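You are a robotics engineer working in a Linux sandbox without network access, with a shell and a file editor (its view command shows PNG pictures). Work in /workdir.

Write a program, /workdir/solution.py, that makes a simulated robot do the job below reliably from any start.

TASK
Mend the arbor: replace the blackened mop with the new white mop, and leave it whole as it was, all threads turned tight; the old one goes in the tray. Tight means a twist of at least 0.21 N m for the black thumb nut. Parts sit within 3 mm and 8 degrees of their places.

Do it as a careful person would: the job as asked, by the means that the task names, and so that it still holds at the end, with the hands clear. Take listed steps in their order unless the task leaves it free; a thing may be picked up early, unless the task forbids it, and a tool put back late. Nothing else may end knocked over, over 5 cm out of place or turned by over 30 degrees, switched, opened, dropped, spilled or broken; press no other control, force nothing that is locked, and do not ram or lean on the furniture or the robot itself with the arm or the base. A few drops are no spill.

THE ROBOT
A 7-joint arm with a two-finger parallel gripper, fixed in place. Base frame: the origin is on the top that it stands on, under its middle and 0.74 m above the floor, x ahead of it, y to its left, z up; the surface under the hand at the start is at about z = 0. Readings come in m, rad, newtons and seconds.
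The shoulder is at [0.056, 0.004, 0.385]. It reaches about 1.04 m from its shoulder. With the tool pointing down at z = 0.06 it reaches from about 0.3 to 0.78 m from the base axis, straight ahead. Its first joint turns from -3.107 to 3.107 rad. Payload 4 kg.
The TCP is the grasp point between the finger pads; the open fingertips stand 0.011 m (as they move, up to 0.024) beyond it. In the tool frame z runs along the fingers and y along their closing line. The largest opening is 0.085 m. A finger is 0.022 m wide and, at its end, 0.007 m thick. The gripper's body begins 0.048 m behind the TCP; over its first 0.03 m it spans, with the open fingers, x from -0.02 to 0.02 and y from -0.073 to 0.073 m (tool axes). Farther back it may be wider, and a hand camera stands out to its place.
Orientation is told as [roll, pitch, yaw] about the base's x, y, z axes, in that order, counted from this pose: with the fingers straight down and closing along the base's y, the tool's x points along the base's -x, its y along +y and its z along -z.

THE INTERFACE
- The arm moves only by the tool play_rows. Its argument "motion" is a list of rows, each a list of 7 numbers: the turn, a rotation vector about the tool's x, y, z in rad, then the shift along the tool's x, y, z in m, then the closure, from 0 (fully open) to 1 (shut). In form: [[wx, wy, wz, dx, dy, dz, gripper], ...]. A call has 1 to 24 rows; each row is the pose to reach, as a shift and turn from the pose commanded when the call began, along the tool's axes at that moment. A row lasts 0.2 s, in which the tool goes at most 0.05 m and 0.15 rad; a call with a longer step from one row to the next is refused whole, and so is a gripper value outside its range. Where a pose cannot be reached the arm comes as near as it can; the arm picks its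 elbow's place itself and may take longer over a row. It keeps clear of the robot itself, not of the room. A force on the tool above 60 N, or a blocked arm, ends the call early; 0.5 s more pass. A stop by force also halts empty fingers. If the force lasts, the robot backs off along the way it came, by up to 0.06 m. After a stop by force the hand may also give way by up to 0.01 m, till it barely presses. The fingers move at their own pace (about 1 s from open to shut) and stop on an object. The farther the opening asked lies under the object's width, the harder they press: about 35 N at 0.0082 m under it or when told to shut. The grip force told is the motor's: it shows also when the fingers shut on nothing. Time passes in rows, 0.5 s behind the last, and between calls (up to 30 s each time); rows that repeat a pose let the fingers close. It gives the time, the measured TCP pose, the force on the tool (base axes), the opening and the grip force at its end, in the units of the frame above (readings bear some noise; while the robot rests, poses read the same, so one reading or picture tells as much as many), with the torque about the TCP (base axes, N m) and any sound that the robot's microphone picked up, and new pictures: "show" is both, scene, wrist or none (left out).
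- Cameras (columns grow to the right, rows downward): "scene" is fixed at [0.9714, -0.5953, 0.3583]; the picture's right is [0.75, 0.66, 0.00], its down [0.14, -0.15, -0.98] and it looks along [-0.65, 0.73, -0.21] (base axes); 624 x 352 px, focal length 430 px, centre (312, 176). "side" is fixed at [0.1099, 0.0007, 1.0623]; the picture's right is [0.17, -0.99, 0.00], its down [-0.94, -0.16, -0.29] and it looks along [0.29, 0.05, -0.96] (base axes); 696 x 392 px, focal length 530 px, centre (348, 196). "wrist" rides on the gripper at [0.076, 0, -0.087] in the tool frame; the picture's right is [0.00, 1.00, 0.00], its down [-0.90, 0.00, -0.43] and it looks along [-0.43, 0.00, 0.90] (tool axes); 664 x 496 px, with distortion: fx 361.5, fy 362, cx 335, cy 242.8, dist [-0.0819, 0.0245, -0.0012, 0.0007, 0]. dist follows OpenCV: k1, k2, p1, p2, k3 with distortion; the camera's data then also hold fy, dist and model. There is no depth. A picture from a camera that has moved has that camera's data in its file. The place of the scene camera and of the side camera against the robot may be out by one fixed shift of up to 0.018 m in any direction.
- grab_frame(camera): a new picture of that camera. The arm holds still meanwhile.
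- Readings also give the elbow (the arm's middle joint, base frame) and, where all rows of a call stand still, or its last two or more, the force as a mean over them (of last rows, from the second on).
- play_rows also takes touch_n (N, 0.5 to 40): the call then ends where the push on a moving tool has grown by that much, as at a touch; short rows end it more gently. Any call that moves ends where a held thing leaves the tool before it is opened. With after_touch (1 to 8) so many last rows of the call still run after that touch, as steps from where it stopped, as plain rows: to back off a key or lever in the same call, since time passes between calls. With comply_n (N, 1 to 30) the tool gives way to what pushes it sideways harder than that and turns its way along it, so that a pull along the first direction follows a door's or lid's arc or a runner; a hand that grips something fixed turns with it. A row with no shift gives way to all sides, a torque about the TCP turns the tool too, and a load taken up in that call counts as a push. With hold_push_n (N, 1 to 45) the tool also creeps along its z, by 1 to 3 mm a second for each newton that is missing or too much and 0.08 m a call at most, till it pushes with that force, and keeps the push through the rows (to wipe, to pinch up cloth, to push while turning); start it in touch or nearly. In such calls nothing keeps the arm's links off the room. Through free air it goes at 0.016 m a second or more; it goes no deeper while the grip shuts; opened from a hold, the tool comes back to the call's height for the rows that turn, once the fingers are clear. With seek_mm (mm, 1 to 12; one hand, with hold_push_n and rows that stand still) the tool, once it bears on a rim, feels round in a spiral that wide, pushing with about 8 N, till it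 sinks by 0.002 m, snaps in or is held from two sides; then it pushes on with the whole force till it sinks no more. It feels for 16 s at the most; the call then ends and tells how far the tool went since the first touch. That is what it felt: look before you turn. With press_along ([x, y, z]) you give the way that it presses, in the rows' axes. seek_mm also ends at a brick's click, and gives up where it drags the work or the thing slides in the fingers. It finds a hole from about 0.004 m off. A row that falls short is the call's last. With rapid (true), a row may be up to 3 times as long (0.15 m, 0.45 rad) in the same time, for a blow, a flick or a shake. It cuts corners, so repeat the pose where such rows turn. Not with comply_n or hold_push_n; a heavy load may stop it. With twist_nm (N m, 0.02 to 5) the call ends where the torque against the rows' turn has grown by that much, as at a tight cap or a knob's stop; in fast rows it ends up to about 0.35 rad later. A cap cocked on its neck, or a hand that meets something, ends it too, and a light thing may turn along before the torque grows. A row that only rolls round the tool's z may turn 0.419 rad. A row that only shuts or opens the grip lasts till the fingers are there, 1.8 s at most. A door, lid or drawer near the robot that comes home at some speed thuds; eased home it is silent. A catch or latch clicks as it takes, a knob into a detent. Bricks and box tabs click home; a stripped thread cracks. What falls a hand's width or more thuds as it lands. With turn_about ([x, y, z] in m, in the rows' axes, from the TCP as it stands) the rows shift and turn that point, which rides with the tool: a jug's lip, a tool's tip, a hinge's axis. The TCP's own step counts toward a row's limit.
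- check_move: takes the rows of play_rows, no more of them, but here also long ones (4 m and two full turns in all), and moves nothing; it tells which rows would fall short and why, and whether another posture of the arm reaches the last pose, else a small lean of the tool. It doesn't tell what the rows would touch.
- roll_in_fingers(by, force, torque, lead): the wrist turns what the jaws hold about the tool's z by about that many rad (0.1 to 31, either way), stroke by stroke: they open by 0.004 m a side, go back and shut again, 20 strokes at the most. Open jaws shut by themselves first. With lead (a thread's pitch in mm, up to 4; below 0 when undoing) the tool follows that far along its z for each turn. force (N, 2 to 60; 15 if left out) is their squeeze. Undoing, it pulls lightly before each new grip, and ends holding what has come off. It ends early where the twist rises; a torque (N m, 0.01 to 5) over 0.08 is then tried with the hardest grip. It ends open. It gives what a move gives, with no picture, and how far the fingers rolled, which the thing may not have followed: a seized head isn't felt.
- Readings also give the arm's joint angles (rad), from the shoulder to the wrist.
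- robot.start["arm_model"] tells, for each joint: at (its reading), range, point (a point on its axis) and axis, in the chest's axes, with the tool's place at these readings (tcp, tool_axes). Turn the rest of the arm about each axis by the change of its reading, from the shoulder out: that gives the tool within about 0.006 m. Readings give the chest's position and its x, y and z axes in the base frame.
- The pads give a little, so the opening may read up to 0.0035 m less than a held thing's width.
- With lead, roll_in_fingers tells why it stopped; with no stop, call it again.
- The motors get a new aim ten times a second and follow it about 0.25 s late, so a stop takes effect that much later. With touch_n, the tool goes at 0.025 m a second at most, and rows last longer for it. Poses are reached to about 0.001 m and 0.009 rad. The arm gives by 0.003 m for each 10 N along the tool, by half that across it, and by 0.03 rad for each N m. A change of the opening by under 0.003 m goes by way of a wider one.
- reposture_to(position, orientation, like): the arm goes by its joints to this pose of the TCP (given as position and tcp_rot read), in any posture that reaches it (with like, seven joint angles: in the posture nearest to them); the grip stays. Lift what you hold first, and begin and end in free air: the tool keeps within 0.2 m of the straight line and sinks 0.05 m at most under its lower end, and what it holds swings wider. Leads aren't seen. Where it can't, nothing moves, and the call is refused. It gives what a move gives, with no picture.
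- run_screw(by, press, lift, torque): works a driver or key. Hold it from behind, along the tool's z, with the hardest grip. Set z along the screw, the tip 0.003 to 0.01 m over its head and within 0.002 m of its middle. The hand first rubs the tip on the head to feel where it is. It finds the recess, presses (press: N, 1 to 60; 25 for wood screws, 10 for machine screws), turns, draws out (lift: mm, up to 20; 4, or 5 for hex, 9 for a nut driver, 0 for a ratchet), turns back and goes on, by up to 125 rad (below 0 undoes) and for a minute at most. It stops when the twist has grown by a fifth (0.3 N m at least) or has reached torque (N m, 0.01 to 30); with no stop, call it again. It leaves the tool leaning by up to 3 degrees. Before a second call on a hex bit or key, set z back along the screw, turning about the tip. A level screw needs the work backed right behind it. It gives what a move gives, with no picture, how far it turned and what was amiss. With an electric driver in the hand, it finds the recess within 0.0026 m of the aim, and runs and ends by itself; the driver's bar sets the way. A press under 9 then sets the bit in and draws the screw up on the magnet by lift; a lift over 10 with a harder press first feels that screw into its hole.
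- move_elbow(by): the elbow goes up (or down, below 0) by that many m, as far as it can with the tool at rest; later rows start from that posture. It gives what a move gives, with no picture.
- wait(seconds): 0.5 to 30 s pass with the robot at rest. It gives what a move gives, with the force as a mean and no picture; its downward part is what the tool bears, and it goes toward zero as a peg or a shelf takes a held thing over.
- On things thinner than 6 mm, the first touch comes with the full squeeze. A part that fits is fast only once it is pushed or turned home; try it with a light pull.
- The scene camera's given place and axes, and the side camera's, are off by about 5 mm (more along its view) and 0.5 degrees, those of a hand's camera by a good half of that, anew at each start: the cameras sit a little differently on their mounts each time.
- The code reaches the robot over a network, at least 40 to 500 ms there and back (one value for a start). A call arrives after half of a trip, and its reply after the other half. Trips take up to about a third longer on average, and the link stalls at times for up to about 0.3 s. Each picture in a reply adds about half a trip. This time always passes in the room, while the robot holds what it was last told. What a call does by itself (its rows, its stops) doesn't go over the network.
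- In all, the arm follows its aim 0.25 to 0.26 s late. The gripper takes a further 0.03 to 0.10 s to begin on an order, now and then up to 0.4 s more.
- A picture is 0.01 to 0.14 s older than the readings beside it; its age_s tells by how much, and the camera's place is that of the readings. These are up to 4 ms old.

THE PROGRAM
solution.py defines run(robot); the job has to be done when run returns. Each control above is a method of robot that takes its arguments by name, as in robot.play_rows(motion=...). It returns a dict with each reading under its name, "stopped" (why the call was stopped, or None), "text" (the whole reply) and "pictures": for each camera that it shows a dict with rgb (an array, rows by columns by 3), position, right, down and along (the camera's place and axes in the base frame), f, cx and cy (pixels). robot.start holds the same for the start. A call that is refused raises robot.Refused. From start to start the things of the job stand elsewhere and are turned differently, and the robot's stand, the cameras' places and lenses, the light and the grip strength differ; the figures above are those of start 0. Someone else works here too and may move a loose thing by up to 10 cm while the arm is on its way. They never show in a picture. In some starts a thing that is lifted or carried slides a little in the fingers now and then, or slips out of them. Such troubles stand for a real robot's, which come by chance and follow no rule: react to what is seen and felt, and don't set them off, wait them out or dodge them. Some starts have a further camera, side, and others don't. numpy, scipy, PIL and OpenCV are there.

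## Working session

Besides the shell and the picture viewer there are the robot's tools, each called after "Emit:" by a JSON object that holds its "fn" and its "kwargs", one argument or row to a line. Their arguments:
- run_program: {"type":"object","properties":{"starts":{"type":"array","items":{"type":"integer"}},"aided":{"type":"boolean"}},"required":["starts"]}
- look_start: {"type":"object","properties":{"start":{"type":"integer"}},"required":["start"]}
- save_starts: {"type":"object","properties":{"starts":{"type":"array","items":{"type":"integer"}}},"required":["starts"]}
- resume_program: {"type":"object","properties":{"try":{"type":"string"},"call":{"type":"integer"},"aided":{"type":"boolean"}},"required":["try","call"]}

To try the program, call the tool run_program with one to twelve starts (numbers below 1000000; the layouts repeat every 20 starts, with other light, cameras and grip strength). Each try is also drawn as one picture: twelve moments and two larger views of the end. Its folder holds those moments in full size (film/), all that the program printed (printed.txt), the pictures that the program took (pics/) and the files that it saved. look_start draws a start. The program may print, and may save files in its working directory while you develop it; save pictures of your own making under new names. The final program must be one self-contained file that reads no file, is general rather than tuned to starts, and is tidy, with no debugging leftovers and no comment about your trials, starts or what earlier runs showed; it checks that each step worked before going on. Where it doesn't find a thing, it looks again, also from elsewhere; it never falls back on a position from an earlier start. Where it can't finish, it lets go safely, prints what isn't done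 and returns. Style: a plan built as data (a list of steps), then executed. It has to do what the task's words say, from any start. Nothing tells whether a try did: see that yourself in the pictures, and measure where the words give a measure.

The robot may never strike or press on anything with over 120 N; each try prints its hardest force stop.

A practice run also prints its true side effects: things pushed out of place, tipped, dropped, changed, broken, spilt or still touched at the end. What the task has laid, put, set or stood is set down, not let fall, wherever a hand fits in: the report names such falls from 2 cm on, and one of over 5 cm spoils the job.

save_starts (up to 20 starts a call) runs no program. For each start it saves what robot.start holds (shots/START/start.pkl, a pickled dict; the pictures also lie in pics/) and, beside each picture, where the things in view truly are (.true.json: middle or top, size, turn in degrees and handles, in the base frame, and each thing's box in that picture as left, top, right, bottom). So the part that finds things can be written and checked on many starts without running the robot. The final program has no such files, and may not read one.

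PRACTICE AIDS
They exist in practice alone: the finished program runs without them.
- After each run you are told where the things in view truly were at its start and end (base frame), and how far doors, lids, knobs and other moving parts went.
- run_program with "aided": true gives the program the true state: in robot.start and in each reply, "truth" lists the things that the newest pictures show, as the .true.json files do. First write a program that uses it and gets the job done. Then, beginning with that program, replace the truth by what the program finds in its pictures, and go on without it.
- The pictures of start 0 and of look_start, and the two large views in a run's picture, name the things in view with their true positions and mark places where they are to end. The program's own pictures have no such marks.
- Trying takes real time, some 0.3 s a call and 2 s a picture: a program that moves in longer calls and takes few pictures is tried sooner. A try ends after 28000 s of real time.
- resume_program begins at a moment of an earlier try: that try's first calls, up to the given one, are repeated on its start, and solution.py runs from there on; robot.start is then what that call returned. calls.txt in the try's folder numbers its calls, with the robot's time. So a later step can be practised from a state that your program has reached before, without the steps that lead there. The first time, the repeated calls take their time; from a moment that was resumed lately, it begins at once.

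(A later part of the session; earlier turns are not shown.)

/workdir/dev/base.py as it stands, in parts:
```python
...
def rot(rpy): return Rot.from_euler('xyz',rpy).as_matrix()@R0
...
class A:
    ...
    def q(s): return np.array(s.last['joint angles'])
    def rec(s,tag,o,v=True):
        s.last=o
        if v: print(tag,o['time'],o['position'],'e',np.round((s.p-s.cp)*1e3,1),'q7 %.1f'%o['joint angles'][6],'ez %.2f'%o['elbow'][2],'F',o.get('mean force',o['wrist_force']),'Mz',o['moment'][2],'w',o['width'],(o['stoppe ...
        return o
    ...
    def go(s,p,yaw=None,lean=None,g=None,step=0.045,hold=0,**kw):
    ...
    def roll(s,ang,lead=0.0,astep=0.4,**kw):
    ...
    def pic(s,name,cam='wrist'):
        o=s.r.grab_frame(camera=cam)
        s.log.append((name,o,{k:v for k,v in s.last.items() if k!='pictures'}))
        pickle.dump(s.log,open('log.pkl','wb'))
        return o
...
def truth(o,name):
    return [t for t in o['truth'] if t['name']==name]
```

```bash
cd /workdir; cat $(ls -d runs/*|tail -1)/printed.txt | cut -c1-170 | sed 's/, /,/g'
```

```text
== black thumb nut
go 118.7 [0.392,0.1794,0.2052] e [ 0.  -0.1  1.2] q7 0.0 ez 0.75 F [0.8,0.4,-0.6] Mz 0.01 w 0.0311  
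go 120.3 [0.5411,0.2009,0.207] e [1.1 0.9 3. ] q7 -0.0 ez 0.69 F [-0.5,0.3,-0.1] Mz 0.02 w 0.0311  
go 121.9 [0.5423,0.198,0.0325] e [ 2.3 -2.   0.5] q7 0.2 ez 0.59 F [-1.1,-0.3,-0.4] Mz -0.01 w 0.0311  
go 123.1 [0.5423,0.1981,0.0278] e [ 2.3 -1.9  0. ] q7 0.2 ez 0.59 F [-1.3,-0.1,0.6] Mz 0.01 w 0.0311 stopped in row 1: the force on the tool changed by as much a 
grip 124.3 [0.5424,0.1982,0.0278] e [ 2.4 -1.8  0. ] q7 0.2 ez 0.59 F [0.07,-0.16,-0.17] Mz 0.01 w 0.0513  
go 125.2 [0.5414,0.2012,0.0702] e [1.4 1.2 0.2] q7 0.2 ez 0.61 F [-0.7,0.3,-0.2] Mz -0.02 w 0.0513  
    look black thumb nut [('black thumb nut',[0.543,0.198,0.007],93.0,0)]
go 126.8 [0.5433,0.1989,0.2137] e [ 3.3 -1.1  3.7] q7 0.1 ez 0.68 F [0.4,-0.5,0.0] Mz 0.03 w 0.0513  
elbow 128.6 [0.5435,0.1985,0.2132] e [ 3.5 -1.5  3.2] q7 -0.2 ez 0.71 F [0.4,-0.6,-0.9] Mz -0.01 w 0.0513  
[0.295,0.1266,0.707] [-2.71,-0.693,-2.995,1.517,-0.115,0.935,-0.25]
== steel flange
go 130.1 [0.3936,0.179,0.2095] e [ 1.6 -0.5 -0.5] q7 -0.1 ez 0.76 F [0.4,-0.5,0.2] Mz -0.02 w 0.0559  
go 131.2 [0.3942,0.1779,0.1606] e [ 2.2 -1.6  1.1] q7 0.0 ez 0.73 F [0.3,0.5,0.7] Mz -0.04 w 0.0559  
grip 132.7 [0.3936,0.179,0.161] e [ 1.6 -0.5  1.5] q7 0.0 ez 0.73 F [-0.21,1.38,0.21] Mz 0.01 w 0.035  
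go 134.3 [0.3935,0.1797,0.2026] e [1.5 0.2 0.1] q7 -0.0 ez 0.75 F [0.0,0.4,-0.4] Mz 0.0 w 0.035  
go 135.8 [0.5221,0.1178,0.2037] e [ 2.1 -2.2  1.2] q7 0.2 ez 0.71 F [-0.8,-0.4,-1.0] Mz 0.06 w 0.035  
go 137.3 [0.5255,0.1191,0.0334] e [ 5.5 -0.9  2.9] q7 0.5 ez 0.60 F [-0.3,-0.4,-0.5] Mz -0.01 w 0.035  
go 138.4 [0.5239,0.1195,0.0262] e [ 3.9 -0.5  0. ] q7 0.5 ez 0.60 F [-0.3,0.3,-0.6] Mz 0.0 w 0.035 stopped in row 1: the force on the tool changed by as much a 
grip 139.8 [0.524,0.1196,0.0262] e [ 4.  -0.4  0. ] q7 0.5 ez 0.60 F [-0.05,-0.05,-0.04] Mz 0.05 w 0.0563  
go 140.7 [0.5228,0.1194,0.0676] e [ 2.8 -0.6 -2.4] q7 0.5 ez 0.62 F [0.0,-0.5,-0.6] Mz 0.0 w 0.0563  
    look steel flange [('steel flange',[0.392,0.179,0.05],30.0,0),('steel flange',[0.522,0.12,0.005],33.0,0)]
go 142.2 [0.52,0.1188,0.2071] e [ 0.  -1.2 -2.9] q7 0.3 ez 0.70 F [-0.1,-0.1,-0.4] Mz 0.0 w 0.0563  
== red felt mop
go 143.7 [0.3907,0.1785,0.2085] e [-1.3 -1.  -1.5] q7 0.1 ez 0.74 F [0.5,-0.3,-1.0] Mz -0.05 w 0.0697  
go 144.8 [0.3932,0.1781,0.1405] e [ 1.2 -1.4 -3.5] q7 0.3 ez 0.70 F [-0.1,-0.5,0.4] Mz 0.0 w 0.0697  
grip 146.6 [0.3935,0.1788,0.1413] e [ 1.5 -0.7 -2.7] q7 0.3 ez 0.70 F [0.0,1.88,1.23] Mz -0.03 w 0.0499  
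go 148.3 [0.3941,0.1783,0.1993] e [ 2.1 -1.2 -1.7] q7 0.2 ez 0.74 F [-0.3,-0.8,0.0] Mz -0.03 w 0.0499  
go 150.2 [0.6007,0.1403,0.1971] e [ 0.7  0.3 -3.9] q7 0.2 ez 0.65 F [-0.1,0.6,-0.9] Mz -0.01 w 0.0499  
go 151.8 [0.6019,0.1391,0.0307] e [ 1.9 -0.9  1.7] q7 0.3 ez 0.56 F [0.2,-1.2,-0.3] Mz -0.01 w 0.0499  
go 153.2 [0.6013,0.1403,0.0215] e [1.3 0.3 0. ] q7 0.3 ez 0.55 F [-0.3,0.3,0.3] Mz -0.03 w 0.0499 stopped in row 1: the force on the tool changed by as much a 
grip 154.4 [0.6013,0.1404,0.0214] e [ 1.3  0.4 -0.1] q7 0.3 ez 0.55 F [0.2,0.38,0.06] Mz 0.02 w 0.0701  
go 155.6 [0.6028,0.14,0.0692] e [ 2.8  0.  -0.8] q7 0.3 ez 0.58 F [0.8,-0.2,-0.2] Mz 0.01 w 0.0701  
    look red felt mop [('red felt mop',[0.6,0.14,0.007],31.0,0)]
go 157.1 [0.6009,0.1395,0.2093] e [ 0.9 -0.5 -0.7] q7 0.2 ez 0.65 F [0.6,-0.3,0.1] Mz -0.02 w 0.0701  
== brass spacer
go 158.8 [0.3921,0.1793,0.2055] e [ 0.1 -0.2 -4.5] q7 0.1 ez 0.74 F [0.6,-1.0,0.0] Mz 0.01 w 0.042  
go 159.9 [0.3928,0.1815,0.1266] e [ 0.8  2.  -3.4] q7 0.3 ez 0.70 F [-0.4,0.1,-0.2] Mz -0.01 w 0.042  
grip 161.4 [0.3935,0.1798,0.1274] e [ 1.5  0.3 -2.6] q7 0.3 ez 0.70 F [0.22,-2.03,1.26] Mz 0.02 w 0.0207  
go 163.5 [0.391,0.18,0.2014] e [-1.   0.5 -3.6] q7 0.1 ez 0.74 F [0.3,0.2,-1.1] Mz -0.04 w 0.0207  
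go 165.0 [0.5029,0.2686,0.1982] e [ 2.9 -1.4 -6.8] q7 -0.0 ez 0.67 F [-0.1,0.1,-0.9] Mz 0.02 w 0.0207  
go 166.6 [0.5032,0.2731,0.032] e [ 3.2  3.1 -1. ] q7 0.1 ez 0.58 F [-0.1,0.0,-1.1] Mz -0.01 w 0.0207  
go 167.9 [0.5032,0.2728,0.0242] e [3.2 2.8 0. ] q7 0.1 ez 0.57 F [0.1,-0.3,0.3] Mz 0.02 w 0.0207 stopped in row 1: the force on the tool changed by as much a 
grip 169.0 [0.5032,0.2729,0.0241] e [ 3.2  2.9 -0.1] q7 0.1 ez 0.57 F [0.33,0.16,-0.06] Mz 0.01 w 0.0419  
go 170.1 [0.5015,0.2712,0.069] e [ 1.5  1.2 -1. ] q7 0.1 ez 0.60 F [1.1,0.1,0.5] Mz -0.01 w 0.0419  
    look brass spacer [('brass spacer',[0.392,0.18,0.078],31.0,0),('brass spacer',[0.502,0.273,0.009],35.0,0)]
go 171.8 [0.5,0.2684,0.2088] e [ 0.  -1.6 -1.2] q7 -0.0 ez 0.67 F [0.6,-0.5,0.7] Mz 0.0 w 0.0419  
== black
go 173.3 [0.3941,0.1779,0.2057] e [ 2.1 -1.6 -4.3] q7 0.2 ez 0.74 F [-0.3,-0.2,-0.3] Mz 0.0 w 0.0852  
go 177.2 [0.3923,0.1754,0.203] e [ 1.2 -1.2 -3.3] q7 2.7 ez 0.75 F [-0.1,0.1,-0.1] Mz -0.03 w 0.0852  
[-2.923,-0.492,-2.773,2.389,-1.447,0.775,2.684] [0.2515,0.0607,0.7532]
go 178.4 [0.3933,0.1766,0.1393] e [ 2.2 -0.  -2. ] q7 3.0 ez 0.69 F [-0.1,-0.1,0.4] Mz 0.05 w 0.0722  
go 180.1 [0.3928,0.1753,0.1103] e [ 1.7 -1.3 -1. ] q7 3.1 ez 0.64 F [-0.8,0.3,-0.2] Mz 0.01 w 0.0722  
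grip 182.1 [0.3912,0.1759,0.1109] e [ 0.1 -0.7 -0.4] q7 3.1 ez 0.64 F [-2.67,0.42,2.36] Mz 0.01 w 0.0543  
go 184.4 [0.3913,0.1757,0.1998] e [ 0.2 -0.9 -2.5] q7 2.7 ez 0.72 F [0.3,0.7,-1.2] Mz -0.02 w 0.0543  
    above black [('blackened mop',[0.392,0.179,0.184],28.0,2)]
go 186.9 [0.6068,0.0246,0.2013] e [ 1.8 -0.4 -1. ] q7 1.7 ez 0.69 F [-0.7,-1.2,0.4] Mz 0.01 w 0.0543  
go 188.4 [0.6032,0.0212,0.0374] e [-1.8 -3.8  1.1] q7 2.0 ez 0.51 F [-0.2,0.3,0.1] Mz 0.03 w 0.0543  
go 189.7 [0.6043,0.0218,0.0283] e [-0.7 -3.2  0. ] q7 2.0 ez 0.50 F [-0.1,-0.4,1.7] Mz 0.04 w 0.0543 stopped in row 1: the force on the tool changed by as much a 
grip 190.7 [0.6042,0.0218,0.0281] e [-0.8 -3.2 -0.2] q7 2.0 ez 0.50 F [-0.11,0.05,0.54] Mz 0.0 w 0.0666  
go 193.1 [0.6041,0.0224,0.2145] e [-0.9 -2.6 -1.8] q7 1.7 ez 0.70 F [0.6,0.5,-0.4] Mz 0.01 w 0.0666  
    look black [('blackened mop',[0.607,0.022,0.012],-45.0,0)]
go 197.0 [0.4225,0.0497,0.2134] e [ 1.5 -0.3 -2.9] q7 2.9 ez 0.69 F [-0.3,-1.0,0.3] Mz 0.02 w 0.0753  
[-2.944,-0.738,-2.258,2.033,-1.054,1.365,2.883] [0.3388,0.0696,0.6897]
go 198.3 [0.4245,0.053,0.1091] e [ 3.5  3.  42.8] q7 3.1 ez 0.63 F [0.4,0.7,0.4] Mz -0.05 w 0.0753  
go 199.4 [0.4264,0.0521,0.0967] e [ 5.4  2.1 72.4] q7 3.1 ez 0.61 F [0.2,0.8,0.0] Mz 0.03 w 0.0753  
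grip 201.1 [0.4258,0.053,0.0967] e [ 4.8  3.  72.4] q7 3.1 ez 0.61 F [-0.02,-0.14,0.15] Mz -0.04 w 0.0  
go 202.6 [0.4284,0.0544,0.2766] e [ 7.4  4.4 74.3] q7 2.7 ez 0.73 F [-0.5,-0.1,-0.4] Mz 0.0 w 0.0  
    carry white [('white mop',[0.421,0.053,0.008],167.0,0)]
go 204.0 [0.3975,0.1764,0.2679] e [ 6.4 -0.2 69.6] q7 2.3 ez 0.76 F [-0.2,0.1,0.6] Mz 0.02 w 0.0  
    above white [('arbor block',[0.392,0.179,0.083],30.0,0),('white mop',[0.421,0.053,0.008],167.0,0)]
```

```bash
cd /workdir; cat > dev/mont.py <<'EOF'
import pickle,numpy as np,cv2,sys
from PIL import Image
def mont(ims,cols,path='/workdir/pics/m.png'):
    h=max(i.shape[0] for i in ims); w=max(i.shape[1] for i in ims)
    ims=[np.pad(i,((0,h-i.shape[0]),(0,w-i.shape[1]),(0,0))) for i in ims]
    while len(ims)%cols: ims.append(ims[0]*0)
    Image.fromarray(np.vstack([np.hstack(ims[r:r+cols]) for r in range(0,len(ims),cols)])).save(path)
def lab(im,t):
    im=np.ascontiguousarray(im); cv2.putText(im,str(t),(4,16),0,0.5,(255,255,0),1); return im
EOF
python3 -c "
import sys; sys.path.insert(0,'dev')
from mont import *
L=pickle.load(open('runs/006_start0/log.pkl','rb'))
for n,o,l in L:
    s=[t['top'] for t in o['truth'] if t['name']=='scrap']
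    if s: print(n,s)
ims=[lab(o['pictures']['wrist']['rgb'][130:430,205:465].copy(),n) for n,o,l in L if 'wrist' in o['pictures']]
mont(ims[:35],7)
"
```

```text
above black thumb nut [[0.608, 0.025, 0.004]]
carry black thumb nut [[0.608, 0.025, 0.004]]
put black thumb nut [[0.608, 0.025, 0.004]]
look black thumb nut [[0.608, 0.025, 0.004]]
stack steel flange [[0.608, 0.025, 0.004]]
at steel flange [[0.608, 0.025, 0.004]]
held steel flange [[0.608, 0.025, 0.004]]
above steel flange [[0.608, 0.025, 0.004]]
carry steel flange [[0.608, 0.025, 0.004]]
put steel flange [[0.608, 0.025, 0.004]]
look steel flange [[0.608, 0.025, 0.004]]
stack red felt mop [[0.608, 0.025, 0.004]]
at red felt mop [[0.608, 0.025, 0.004]]
held red felt mop [[0.608, 0.025, 0.004]]
above red felt mop [[0.608, 0.025, 0.004]]
carry red felt mop [[0.608, 0.025, 0.004]]
put red felt mop [[0.609, 0.014, 0.004]]
look red felt mop [[0.609, 0.013, 0.004]]
stack brass spacer [[0.609, 0.013, 0.004]]
at brass spacer [[0.609, 0.013, 0.004]]
held brass spacer [[0.609, 0.013, 0.004]]
above brass spacer [[0.609, 0.013, 0.004]]
carry brass spacer [[0.609, 0.013, 0.004]]
put brass spacer [[0.609, 0.013, 0.004]]
look brass spacer [[0.609, 0.013, 0.004]]
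stack black [[0.609, 0.013, 0.004]]
stack black lean [[0.609, 0.013, 0.004]]
at black [[0.609, 0.013, 0.004]]
s [[0.609, 0.013, 0.004]]
held black [[0.609, 0.013, 0.004]]
above black [[0.609, 0.013, 0.004]]
carry black [[0.609, 0.013, 0.004]]
put black [[0.609, 0.014, 0.004]]
look black [[0.609, 0.014, 0.004]]
white high [[0.609, 0.014, 0.004]]
white low [[0.609, 0.014, 0.004]]
at white [[0.609, 0.014, 0.004]]
held white [[0.609, 0.014, 0.004]]
carry white [[0.609, 0.014, 0.004]]
above white [[0.609, 0.014, 0.004]]
```

View /workdir/pics/m.png

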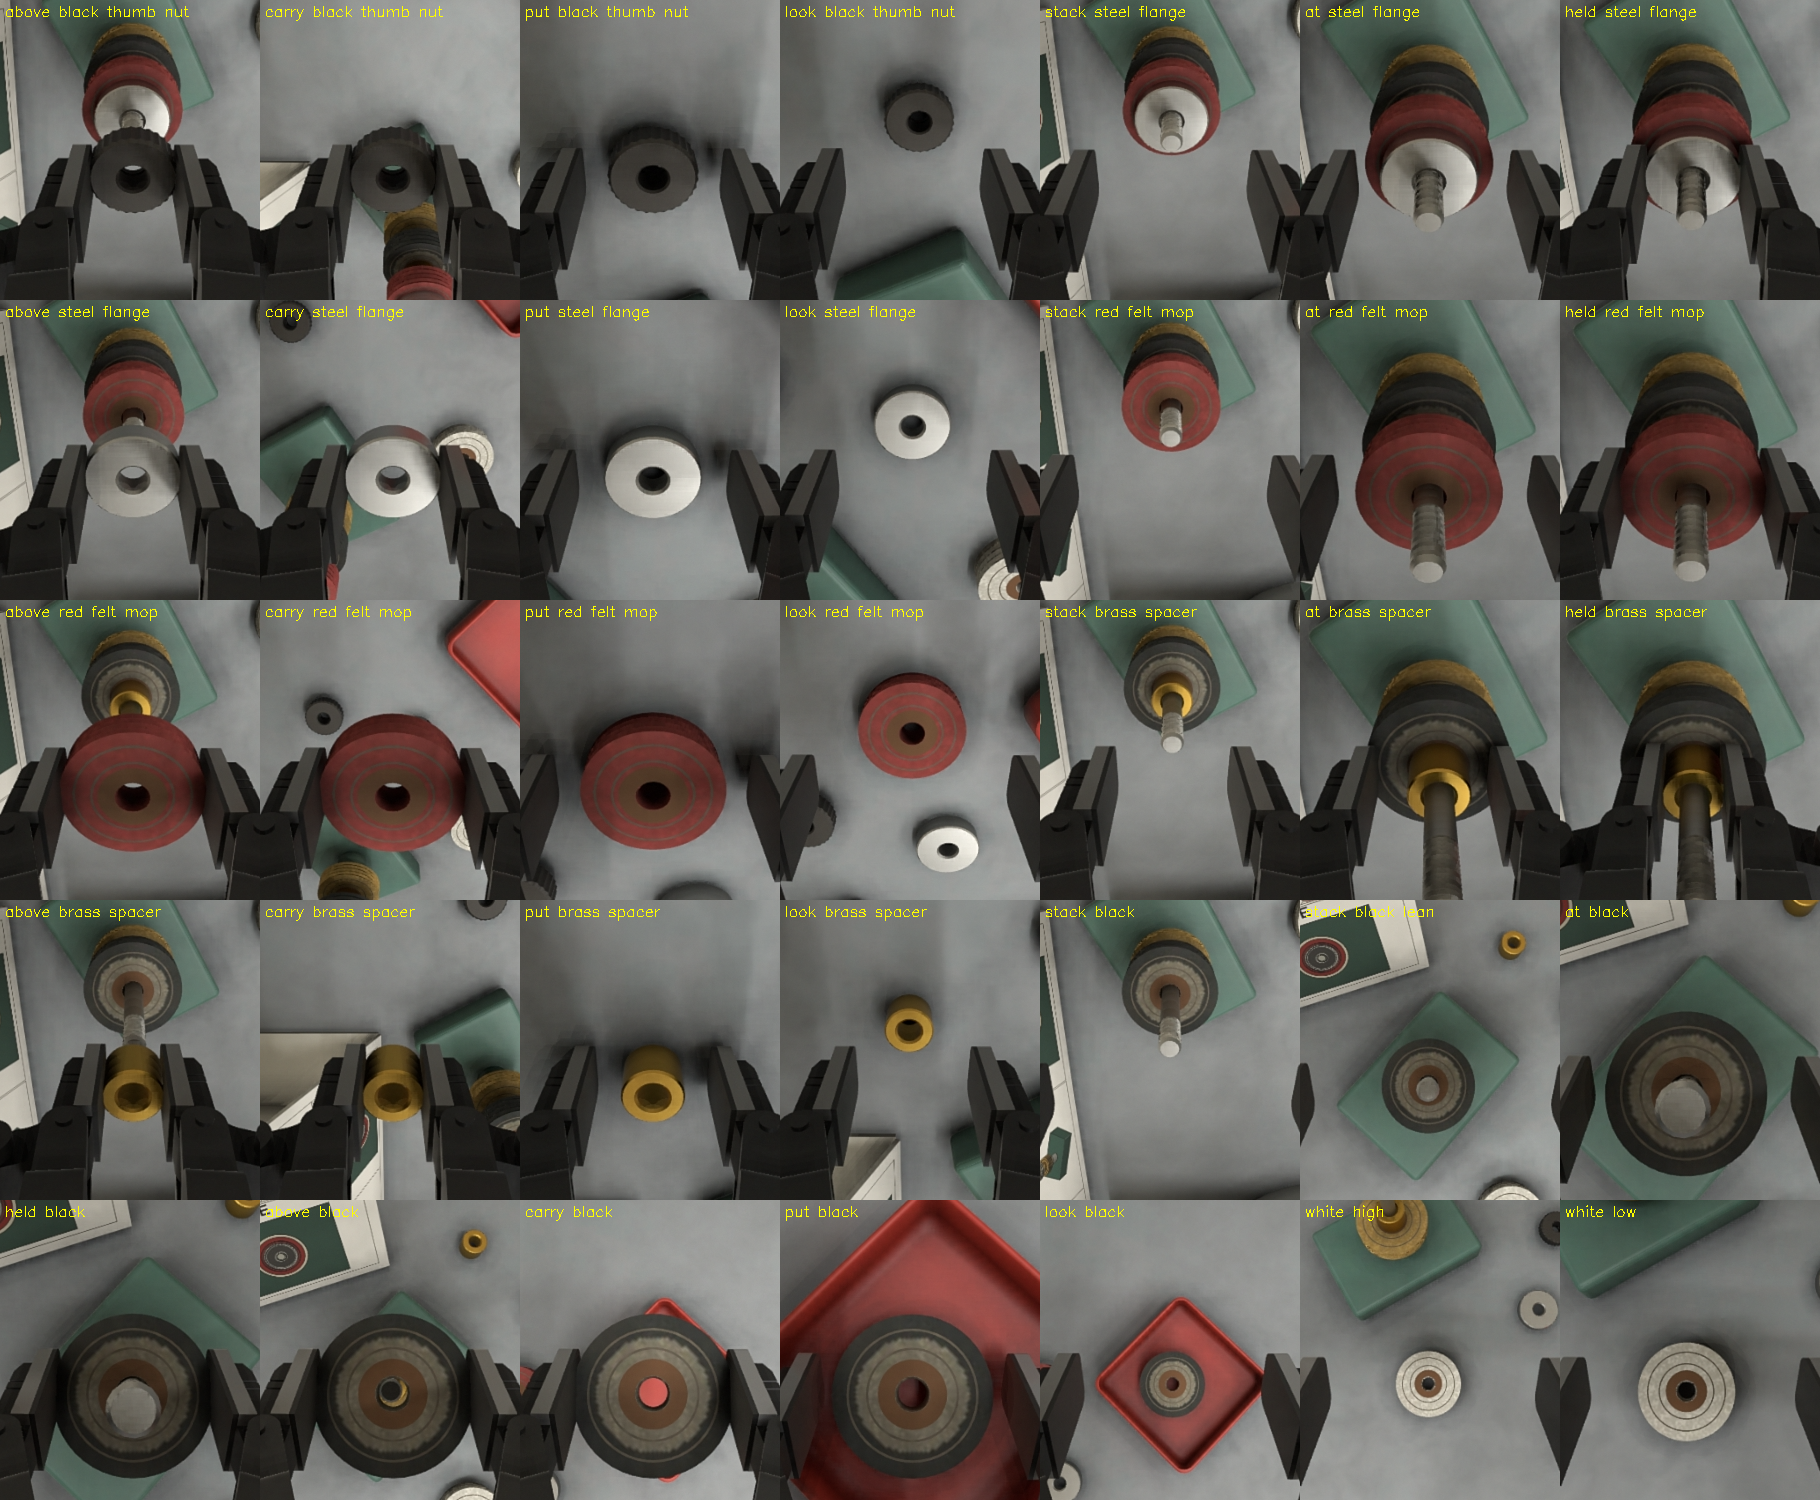

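```bash
cd /workdir
python3 -c "
import pickle,numpy as np
for i in range(20):
    s=pickle.load(open(f'shots/{i}/start.pkl','rb'))
    p=s['position']
    print(i,'az %.2f'%np.arctan2(p[1],p[0]),s['joint angles'],s['elbow'])
L=pickle.load(open('runs/006_start0/log.pkl','rb'))
print([l['text'] for n,o,l in L if n=='white low'][0])
"
```

```text
0 az -0.12 [-2.4, -0.695, -1.377, 1.494, -0.695, 1.752, -2.213] [0.2549, 0.1941, 0.7015]
1 az 0.30 [-0.141, 0.351, -0.709, 1.356, 0.225, 1.515, 2.594] [0.1978, -0.0287, 0.7815]
2 az 0.48 [0.229, 0.525, -0.494, 1.401, 0.251, 1.278, 2.402] [0.2672, 0.0415, 0.7491]
3 az 1.23 [1.288, 0.34, -0.093, 1.489, 0.031, 1.314, 1.759] [0.1035, 0.1315, 0.7832]
4 az 1.20 [1.25, 0.344, -0.101, 1.517, 0.035, 1.283, 1.785] [0.1077, 0.1309, 0.7808]
5 az 0.32 [-0.164, 0.513, -0.841, 1.478, 0.387, 1.323, 2.433] [0.2588, -0.0394, 0.7544]
6 az -0.14 [2.059, -0.731, 1.4, 1.522, 0.73, 1.719, 2.557] [0.1977, -0.2383, 0.7061]
7 az 0.01 [2.164, -0.787, 1.417, 1.789, 0.777, 1.524, 2.285] [0.2344, -0.2362, 0.6876]
8 az -0.58 [-0.428, 0.346, 0.323, 1.478, -0.11, 1.335, -2.384] [0.1886, -0.0632, 0.7796]
9 az 0.82 [0.874, 0.293, -0.068, 1.576, 0.021, 1.272, 2.196] [0.1418, 0.0893, 0.7856]
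10 az -0.27 [-0.044, 0.215, 0.339, 1.487, -0.072, 1.45, -2.758] [0.1521, -0.0111, 0.7961]
11 az 1.00 [1.084, 0.319, -0.047, 1.567, 0.016, 1.255, 2.009] [0.1271, 0.1133, 0.7847]
12 az 0.13 [-0.387, 0.616, -0.953, 1.368, 0.497, 1.407, 2.587] [0.2773, -0.0997, 0.7327]
13 az 0.26 [-0.26, 0.417, -0.88, 1.323, 0.318, 1.545, 2.559] [0.2194, -0.052, 0.7701]
14 az -0.23 [0.613, 0.188, 1.063, 1.688, -0.168, 1.363, -2.665] [0.1339, 0.0397, 0.7964]
15 az 0.80 [0.855, 0.319, -0.059, 1.471, 0.019, 1.351, 2.225] [0.1493, 0.0924, 0.7837]
16 az 0.42 [-0.204, 0.265, -0.869, 1.665, 0.208, 1.307, 2.438] [0.1617, -0.0303, 0.789]
17 az 0.02 [-0.829, 0.641, -1.573, 1.447, 0.646, 1.672, 2.473] [0.2175, -0.1903, 0.7249]
18 az 0.96 [1.021, 0.3, -0.07, 1.515, 0.021, 1.328, 2.049] [0.1298, 0.1024, 0.7856]
19 az 0.34 [-0.419, 0.314, -1.049, 1.73, 0.286, 1.264, 2.445] [0.1715, -0.0592, 0.7866]
time: 198.3
position: [0.4245, 0.053, 0.1091]
tcp_rot: [-0.007, 0.608, -1.574]
wrist_force: [0.4, 0.7, 0.4]
moment: [-0.06, 0.01, -0.05]
width: 0.0753
grip_force: 0.1
joint angles: [-3.056, -0.948, -2.457, 2.054, -1.232, 1.199, 3.061]
elbow: [0.4007, 0.0442, 0.6263]
out of reach, approached as far as the arm can: row 3 (row 3: joint 1, 7 at its end (1 is at the shoulder); short by 0.011 m and 0.017 rad)
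joints allow a turn about the tool's z of: [6.109, 0.0]
chest position: [0.0002, 0.0001, 0.3847]
chest axes: [[1.0, -0.0001, 0.0], [0.0001, 1.0, 0.0], [0.0, 0.0, 1.0]]
```

```bash
cd /workdir
cat dev/base.py > solution.py; cat >> solution.py <<'EOF'
def run(robot):
    a=A(robot)
    a.yaw=0.0; a.lean=0.0; a.cR=rot([0,0,0])
    a.log.append(('start',robot.start,None))
    c=np.array(truth(robot.start,'arbor block')[0]['centre'])
    az=np.arctan2(c[1],c[0]); r=min(np.hypot(*c[:2]),0.58)
    p=np.array([r*np.cos(az),r*np.sin(az),0.42])
    side=1 if a.q[6]>0 else -1
    yaw=az+np.pi+side*2.0
    try:
        o=robot.reposture_to(position=p.tolist(),orientation=[0,0,float((yaw+np.pi)%(2*np.pi)-np.pi)],like=[float(az),0.6,0,1.1,0,1.4,side*2.0])
    except robot.Refused as e:
        print('refused',e); return
    a.cp=p; a.yaw=yaw; a.cR=rot([0,0,yaw]); a.rec('rep',o); print(o['joint angles'],o['elbow'])
    a.pic('s0')
    for k in (1,2):
        a.roll(side*2.0); a.pic('s%d'%k)
    print(a.last['joint angles'],a.last['elbow'])
EOF
```

```text
(no output)
```

Emit:
{"fn": "run_program", "kwargs": {
  "starts": [0,1,6,7,19],
  "aided": true
}}

```text
start 0: the program ran to its end; ended at 12 s after 6 calls; force stops 0; side effects: none; picture: runs/007_start0/film.png
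truly, at the start (base frame, m): arbor block middle [0.392, 0.18, 0.083], turned 30.0 degrees; steel flange middle [0.392, 0.18, 0.05], turned 30.0 degrees; yellow sisal mop middle [0.392, 0.18, 0.062], turned 30.0 degrees; brass spacer middle [0.392, 0.18, 0.078], turned 30.0 degrees; white mop middle [0.421, 0.053, 0.008], turned 167.0 degrees; brass spacer middle [0.392, 0.18, 0.112], turned 30.0 degrees; red felt mop middle [0.392, 0.18, 0.128], turned 30.0 degrees; steel flange middle [0.392, 0.18, 0.14], turned 30.0 degrees; black thumb nut middle [0.392, 0.18, 0.152], turned 30.0 degrees; blackened mop middle [0.392, 0.18, 0.095], turned 30.0 degrees; scrap top [0.608, 0.025, 0.004], turned -44.0 degrees
truly, at the end (base frame, m): arbor block middle [0.392, 0.18, 0.083], turned 30.0 degrees; steel flange middle [0.392, 0.18, 0.05], turned 30.0 degrees; yellow sisal mop middle [0.392, 0.18, 0.062], turned 30.0 degrees; brass spacer middle [0.392, 0.18, 0.078], turned 30.0 degrees; white mop middle [0.421, 0.053, 0.008], turned 167.0 degrees; brass spacer middle [0.392, 0.18, 0.112], turned 30.0 degrees; red felt mop middle [0.392, 0.18, 0.128], turned 30.0 degrees; steel flange middle [0.392, 0.18, 0.14], turned 30.0 degrees; black thumb nut middle [0.392, 0.18, 0.152], turned 30.0 degrees; blackened mop middle [0.392, 0.18, 0.095], turned 30.0 degrees; scrap top [0.608, 0.025, 0.004], turned -44.0 degrees; arbor leaflet middle [0.214, 0.374, 0.133], turned 0.0 degrees
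rep 7.4 [0.3921, 0.1797, 0.4205] e [ 0.1 -0.3  0.5] q7 -2.1 ez 0.80 F [-0.1, 0.6, 0.3] Mz 0.01 w 0.0852  
[0.173, 0.19, -0.389, 1.616, 0.073, 1.346, -2.143] [0.1396, 0.007, 0.798]
roll-2.00 9.7 [0.3926, 0.1792, 0.4206] e [ 0.6 -0.8  0.6] q7 -0.8 ez 0.73 F [0.4, 0.7, 0.2] Mz 0.0 w 0.0852  
roll-2.00 12.0 [0.3914, 0.1801, 0.4194] e [-0.6  0.1 -0.6] q7 0.8 ez 0.60 F [0.3, -0.6, 0.3] Mz -0.02 w 0.0852  
[-0.251, 1.051, -2.07, 1.602, 0.981, 1.986, 0.822] [0.4081, -0.1058, 0.5989]

start 1: the program ran to its end; ended at 9 s after 6 calls; force stops 0; side effects: none; picture: runs/007_start1/film.png
truly, at the start (base frame, m): arbor block middle [0.646, 0.097, 0.083], turned 177.0 degrees; steel flange middle [0.646, 0.097, 0.05], turned 177.0 degrees; yellow sisal mop middle [0.646, 0.097, 0.062], turned 177.0 degrees; brass spacer middle [0.646, 0.097, 0.078], turned 177.0 degrees; white mop middle [0.487, 0.064, 0.008], turned -157.0 degrees; brass spacer middle [0.646, 0.097, 0.112], turned 177.0 degrees; red felt mop middle [0.646, 0.097, 0.128], turned 177.0 degrees; steel flange middle [0.646, 0.097, 0.14], turned 177.0 degrees; black thumb nut middle [0.646, 0.097, 0.152], turned 177.0 degrees; blackened mop middle [0.646, 0.097, 0.095], turned 177.0 degrees; scrap top [0.413, 0.236, 0.004], turned 170.0 degrees
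truly, at the end (base frame, m): arbor block middle [0.646, 0.097, 0.083], turned 177.0 degrees; steel flange middle [0.646, 0.097, 0.05], turned 177.0 degrees; yellow sisal mop middle [0.646, 0.097, 0.062], turned 177.0 degrees; brass spacer middle [0.646, 0.097, 0.078], turned 177.0 degrees; white mop middle [0.487, 0.064, 0.008], turned -157.0 degrees; brass spacer middle [0.646, 0.097, 0.112], turned 177.0 degrees; red felt mop middle [0.646, 0.097, 0.128], turned 177.0 degrees; steel flange middle [0.646, 0.097, 0.14], turned 177.0 degrees; black thumb nut middle [0.646, 0.097, 0.152], turned 177.0 degrees; blackened mop middle [0.646, 0.097, 0.095], turned 177.0 degrees; scrap top [0.413, 0.236, 0.004], turned 170.0 degrees
rep 2.7 [0.5735, 0.0862, 0.4199] e [-0.1  0.1 -0.1] q7 2.0 ez 0.75 F [-0.8, 0.0, -0.2] Mz -0.03 w 0.0854  
[0.147, 0.518, -0.035, 1.121, 0.017, 1.506, 1.972] [0.2682, 0.0245, 0.7509]
roll2.00 5.5 [0.5737, 0.0867, 0.4198] e [ 0.1  0.6 -0.2] q7 0.4 ez 0.72 F [-0.4, -0.8, 0.4] Mz 0.01 w 0.0854  
roll2.00 8.6 [0.5739, 0.085, 0.4202] e [ 0.3 -1.1  0.2] q7 -1.4 ez 0.65 F [1.0, -0.3, 0.3] Mz 0.0 w 0.0854  
[0.778, 0.85, 1.543, 1.159, -0.888, 1.815, -1.396] [0.2977, 0.2183, 0.6538]

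start 6: the program ran to its end; ended at 11 s after 6 calls; force stops 0; side effects: none; picture: runs/007_start6/film.png
truly, at the start (base frame, m): arbor block middle [0.485, 0.028, 0.083], turned 43.0 degrees; yellow sisal mop middle [0.485, 0.028, 0.062], turned 43.0 degrees; white mop middle [0.655, -0.067, 0.008], turned -112.0 degrees; brass spacer middle [0.485, 0.028, 0.112], turned 43.0 degrees; red felt mop middle [0.485, 0.028, 0.128], turned 43.0 degrees; steel flange middle [0.485, 0.028, 0.14], turned 43.0 degrees; black thumb nut middle [0.485, 0.028, 0.152], turned 43.0 degrees; blackened mop middle [0.485, 0.028, 0.095], turned 43.0 degrees; scrap top [0.851, -0.105, 0.004], turned -40.0 degrees
truly, at the end (base frame, m): arbor block middle [0.485, 0.028, 0.083], turned 43.0 degrees; yellow sisal mop middle [0.485, 0.028, 0.062], turned 43.0 degrees; white mop middle [0.655, -0.067, 0.008], turned -112.0 degrees; brass spacer middle [0.485, 0.028, 0.112], turned 43.0 degrees; red felt mop middle [0.485, 0.028, 0.128], turned 43.0 degrees; steel flange middle [0.485, 0.028, 0.14], turned 43.0 degrees; black thumb nut middle [0.485, 0.028, 0.152], turned 43.0 degrees; blackened mop middle [0.485, 0.028, 0.095], turned 43.0 degrees; scrap top [0.851, -0.105, 0.004], turned -40.0 degrees; arbor leaflet middle [0.385, 0.231, 0.133], turned 0.0 degrees
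rep 6.4 [0.4847, 0.028, 0.42] e [-0.3  0.   0. ] q7 1.9 ez 0.79 F [0.1, 0.2, 0.4] Mz -0.01 w 0.0853  
[-0.168, 0.302, -0.318, 1.47, 0.094, 1.386, 1.902] [0.1823, -0.0258, 0.7889]
roll2.00 8.7 [0.4852, 0.0291, 0.4206] e [0.2 1.1 0.6] q7 0.4 ez 0.76 F [0.2, -0.6, 1.2] Mz 0.01 w 0.0853  
roll2.00 11.1 [0.4851, 0.0284, 0.4205] e [0.1 0.4 0.5] q7 -1.2 ez 0.68 F [1.0, 0.4, 0.4] Mz -0.01 w 0.0853  
[0.932, 0.778, 1.758, 1.511, -0.777, 1.738, -1.218] [0.2493, 0.2356, 0.6809]

start 7: the program ran to its end; ended at 13 s after 6 calls; force stops 0; side effects: none; picture: runs/007_start7/film.png
truly, at the start (base frame, m): arbor block middle [0.593, 0.106, 0.083], turned 13.0 degrees; yellow sisal mop middle [0.593, 0.106, 0.062], turned 13.0 degrees; white mop middle [0.576, -0.049, 0.008], turned -106.0 degrees; brass spacer middle [0.593, 0.106, 0.112], turned 13.0 degrees; red felt mop middle [0.593, 0.106, 0.128], turned 13.0 degrees; steel flange middle [0.593, 0.106, 0.14], turned 13.0 degrees; black thumb nut middle [0.593, 0.106, 0.152], turned 13.0 degrees; blackened mop middle [0.593, 0.106, 0.095], turned 13.0 degrees; scrap top [0.773, 0.031, 0.004], turned -8.0 degrees
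truly, at the end (base frame, m): arbor block middle [0.593, 0.106, 0.083], turned 13.0 degrees; yellow sisal mop middle [0.593, 0.106, 0.062], turned 13.0 degrees; white mop middle [0.576, -0.049, 0.008], turned -106.0 degrees; brass spacer middle [0.593, 0.106, 0.112], turned 13.0 degrees; red felt mop middle [0.593, 0.106, 0.128], turned 13.0 degrees; steel flange middle [0.593, 0.106, 0.14], turned 13.0 degrees; black thumb nut middle [0.593, 0.106, 0.152], turned 13.0 degrees; blackened mop middle [0.593, 0.106, 0.095], turned 13.0 degrees; scrap top [0.773, 0.031, 0.004], turned -8.0 degrees
rep 5.9 [0.5715, 0.1017, 0.4199] e [ 0.5 -0.4 -0.1] q7 2.0 ez 0.75 F [1.0, 0.1, -0.5] Mz 0.02 w 0.0853  
[0.185, 0.518, -0.019, 1.119, 0.012, 1.504, 1.974] [0.2673, 0.0337, 0.7492]
roll2.00 9.0 [0.5706, 0.1027, 0.42] e [-0.4  0.6  0. ] q7 0.4 ez 0.71 F [0.2, -0.1, 0.0] Mz 0.01 w 0.0853  
roll2.00 12.2 [0.5707, 0.1026, 0.4195] e [-0.3  0.5 -0.5] q7 -1.4 ez 0.66 F [-0.1, -0.7, -0.1] Mz -0.02 w 0.0853  
[0.808, 0.843, 1.52, 1.154, -0.871, 1.806, -1.412] [0.2851, 0.2217, 0.6619]

start 19: the program ran to its end; ended at 10 s after 6 calls; force stops 0; side effects: none; picture: runs/007_start19/film.png
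truly, at the start (base frame, m): arbor block middle [0.674, -0.091, 0.083], turned 159.0 degrees; yellow sisal mop middle [0.674, -0.091, 0.062], turned 159.0 degrees; brass spacer middle [0.674, -0.091, 0.078], turned 159.0 degrees; white mop middle [0.371, 0.099, 0.008], turned -134.0 degrees; brass spacer middle [0.674, -0.091, 0.112], turned 159.0 degrees; red felt mop middle [0.674, -0.091, 0.128], turned 159.0 degrees; steel flange middle [0.674, -0.091, 0.14], turned 159.0 degrees; black thumb nut middle [0.674, -0.091, 0.152], turned 159.0 degrees; blackened mop middle [0.674, -0.091, 0.095], turned 159.0 degrees; scrap top [0.348, -0.095, 0.004], turned 169.0 degrees; tray middle [0.348, -0.095, 0.013], turned 169.0 degrees
truly, at the end (base frame, m): arbor block middle [0.674, -0.091, 0.083], turned 159.0 degrees; yellow sisal mop middle [0.674, -0.091, 0.062], turned 159.0 degrees; brass spacer middle [0.674, -0.091, 0.078], turned 159.0 degrees; white mop middle [0.371, 0.099, 0.008], turned -134.0 degrees; brass spacer middle [0.674, -0.091, 0.112], turned 159.0 degrees; red felt mop middle [0.674, -0.091, 0.128], turned 159.0 degrees; steel flange middle [0.674, -0.091, 0.14], turned 159.0 degrees; black thumb nut middle [0.674, -0.091, 0.152], turned 159.0 degrees; blackened mop middle [0.674, -0.091, 0.095], turned 159.0 degrees; scrap top [0.348, -0.095, 0.004], turned 169.0 degrees
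rep 3.5 [0.575, -0.0776, 0.4202] e [0.2 0.  0.2] q7 2.0 ez 0.75 F [-0.4, -0.2, 0.2] Mz -0.02 w 0.0853  
[-0.162, 0.513, -0.017, 1.126, 0.009, 1.501, 2.014] [0.2623, -0.0399, 0.7491]
roll2.00 6.4 [0.5747, -0.0773, 0.4197] e [-0.1  0.3 -0.3] q7 0.4 ez 0.72 F [0.0, 0.4, -0.5] Mz 0.0 w 0.0853  
roll2.00 9.5 [0.5744, -0.0775, 0.4203] e [-0.4  0.1  0.3] q7 -1.4 ez 0.67 F [0.3, -0.2, 0.0] Mz 0.0 w 0.0853  
[0.463, 0.817, 1.48, 1.162, -0.84, 1.78, -1.395] [0.3422, 0.1304, 0.6672]
```

```bash
cd /workdir
cat dev/base.py > solution.py; cat >> solution.py <<'EOF'
def run(robot):
    a=A(robot)
    a.rec=lambda tag,o,v=True: A.rec(a,tag,o,False)
    a.log.append(('start',robot.start,None))
    c=np.array(truth(robot.start,'arbor block')[0]['centre'])
    az=np.arctan2(c[1],c[0]); r=min(np.hypot(*c[:2]),0.58)
    p=np.array([r*np.cos(az),r*np.sin(az),0.42])
    side=1 if a.q[6]>0 else -1
    def rep(p,k):
        yaw=az+np.pi+k
        o=robot.reposture_to(position=p.tolist(),orientation=[0,0,float((yaw+np.pi)%(2*np.pi)-np.pi)],like=[float(az),0.6,0,1.1,0,1.4,k])
        a.cp=p; a.yaw=yaw; a.lean=0; a.cR=rot([0,0,yaw]); a.rec('rep',o)
    for k in range(3):
        rep(p,side*2.0*(1-k)); a.pic('s%d'%k)
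    p=np.r_[c[:2],0.32]
    rep(p,-side*2.0)
    p=np.r_[c[:2],0.215]
    a.go(p); a.pic('c0')
    for k in (1,2):
        a.roll(-side*2.0); a.pic('c%d'%k)
EOF
```

```text
(no output)
```

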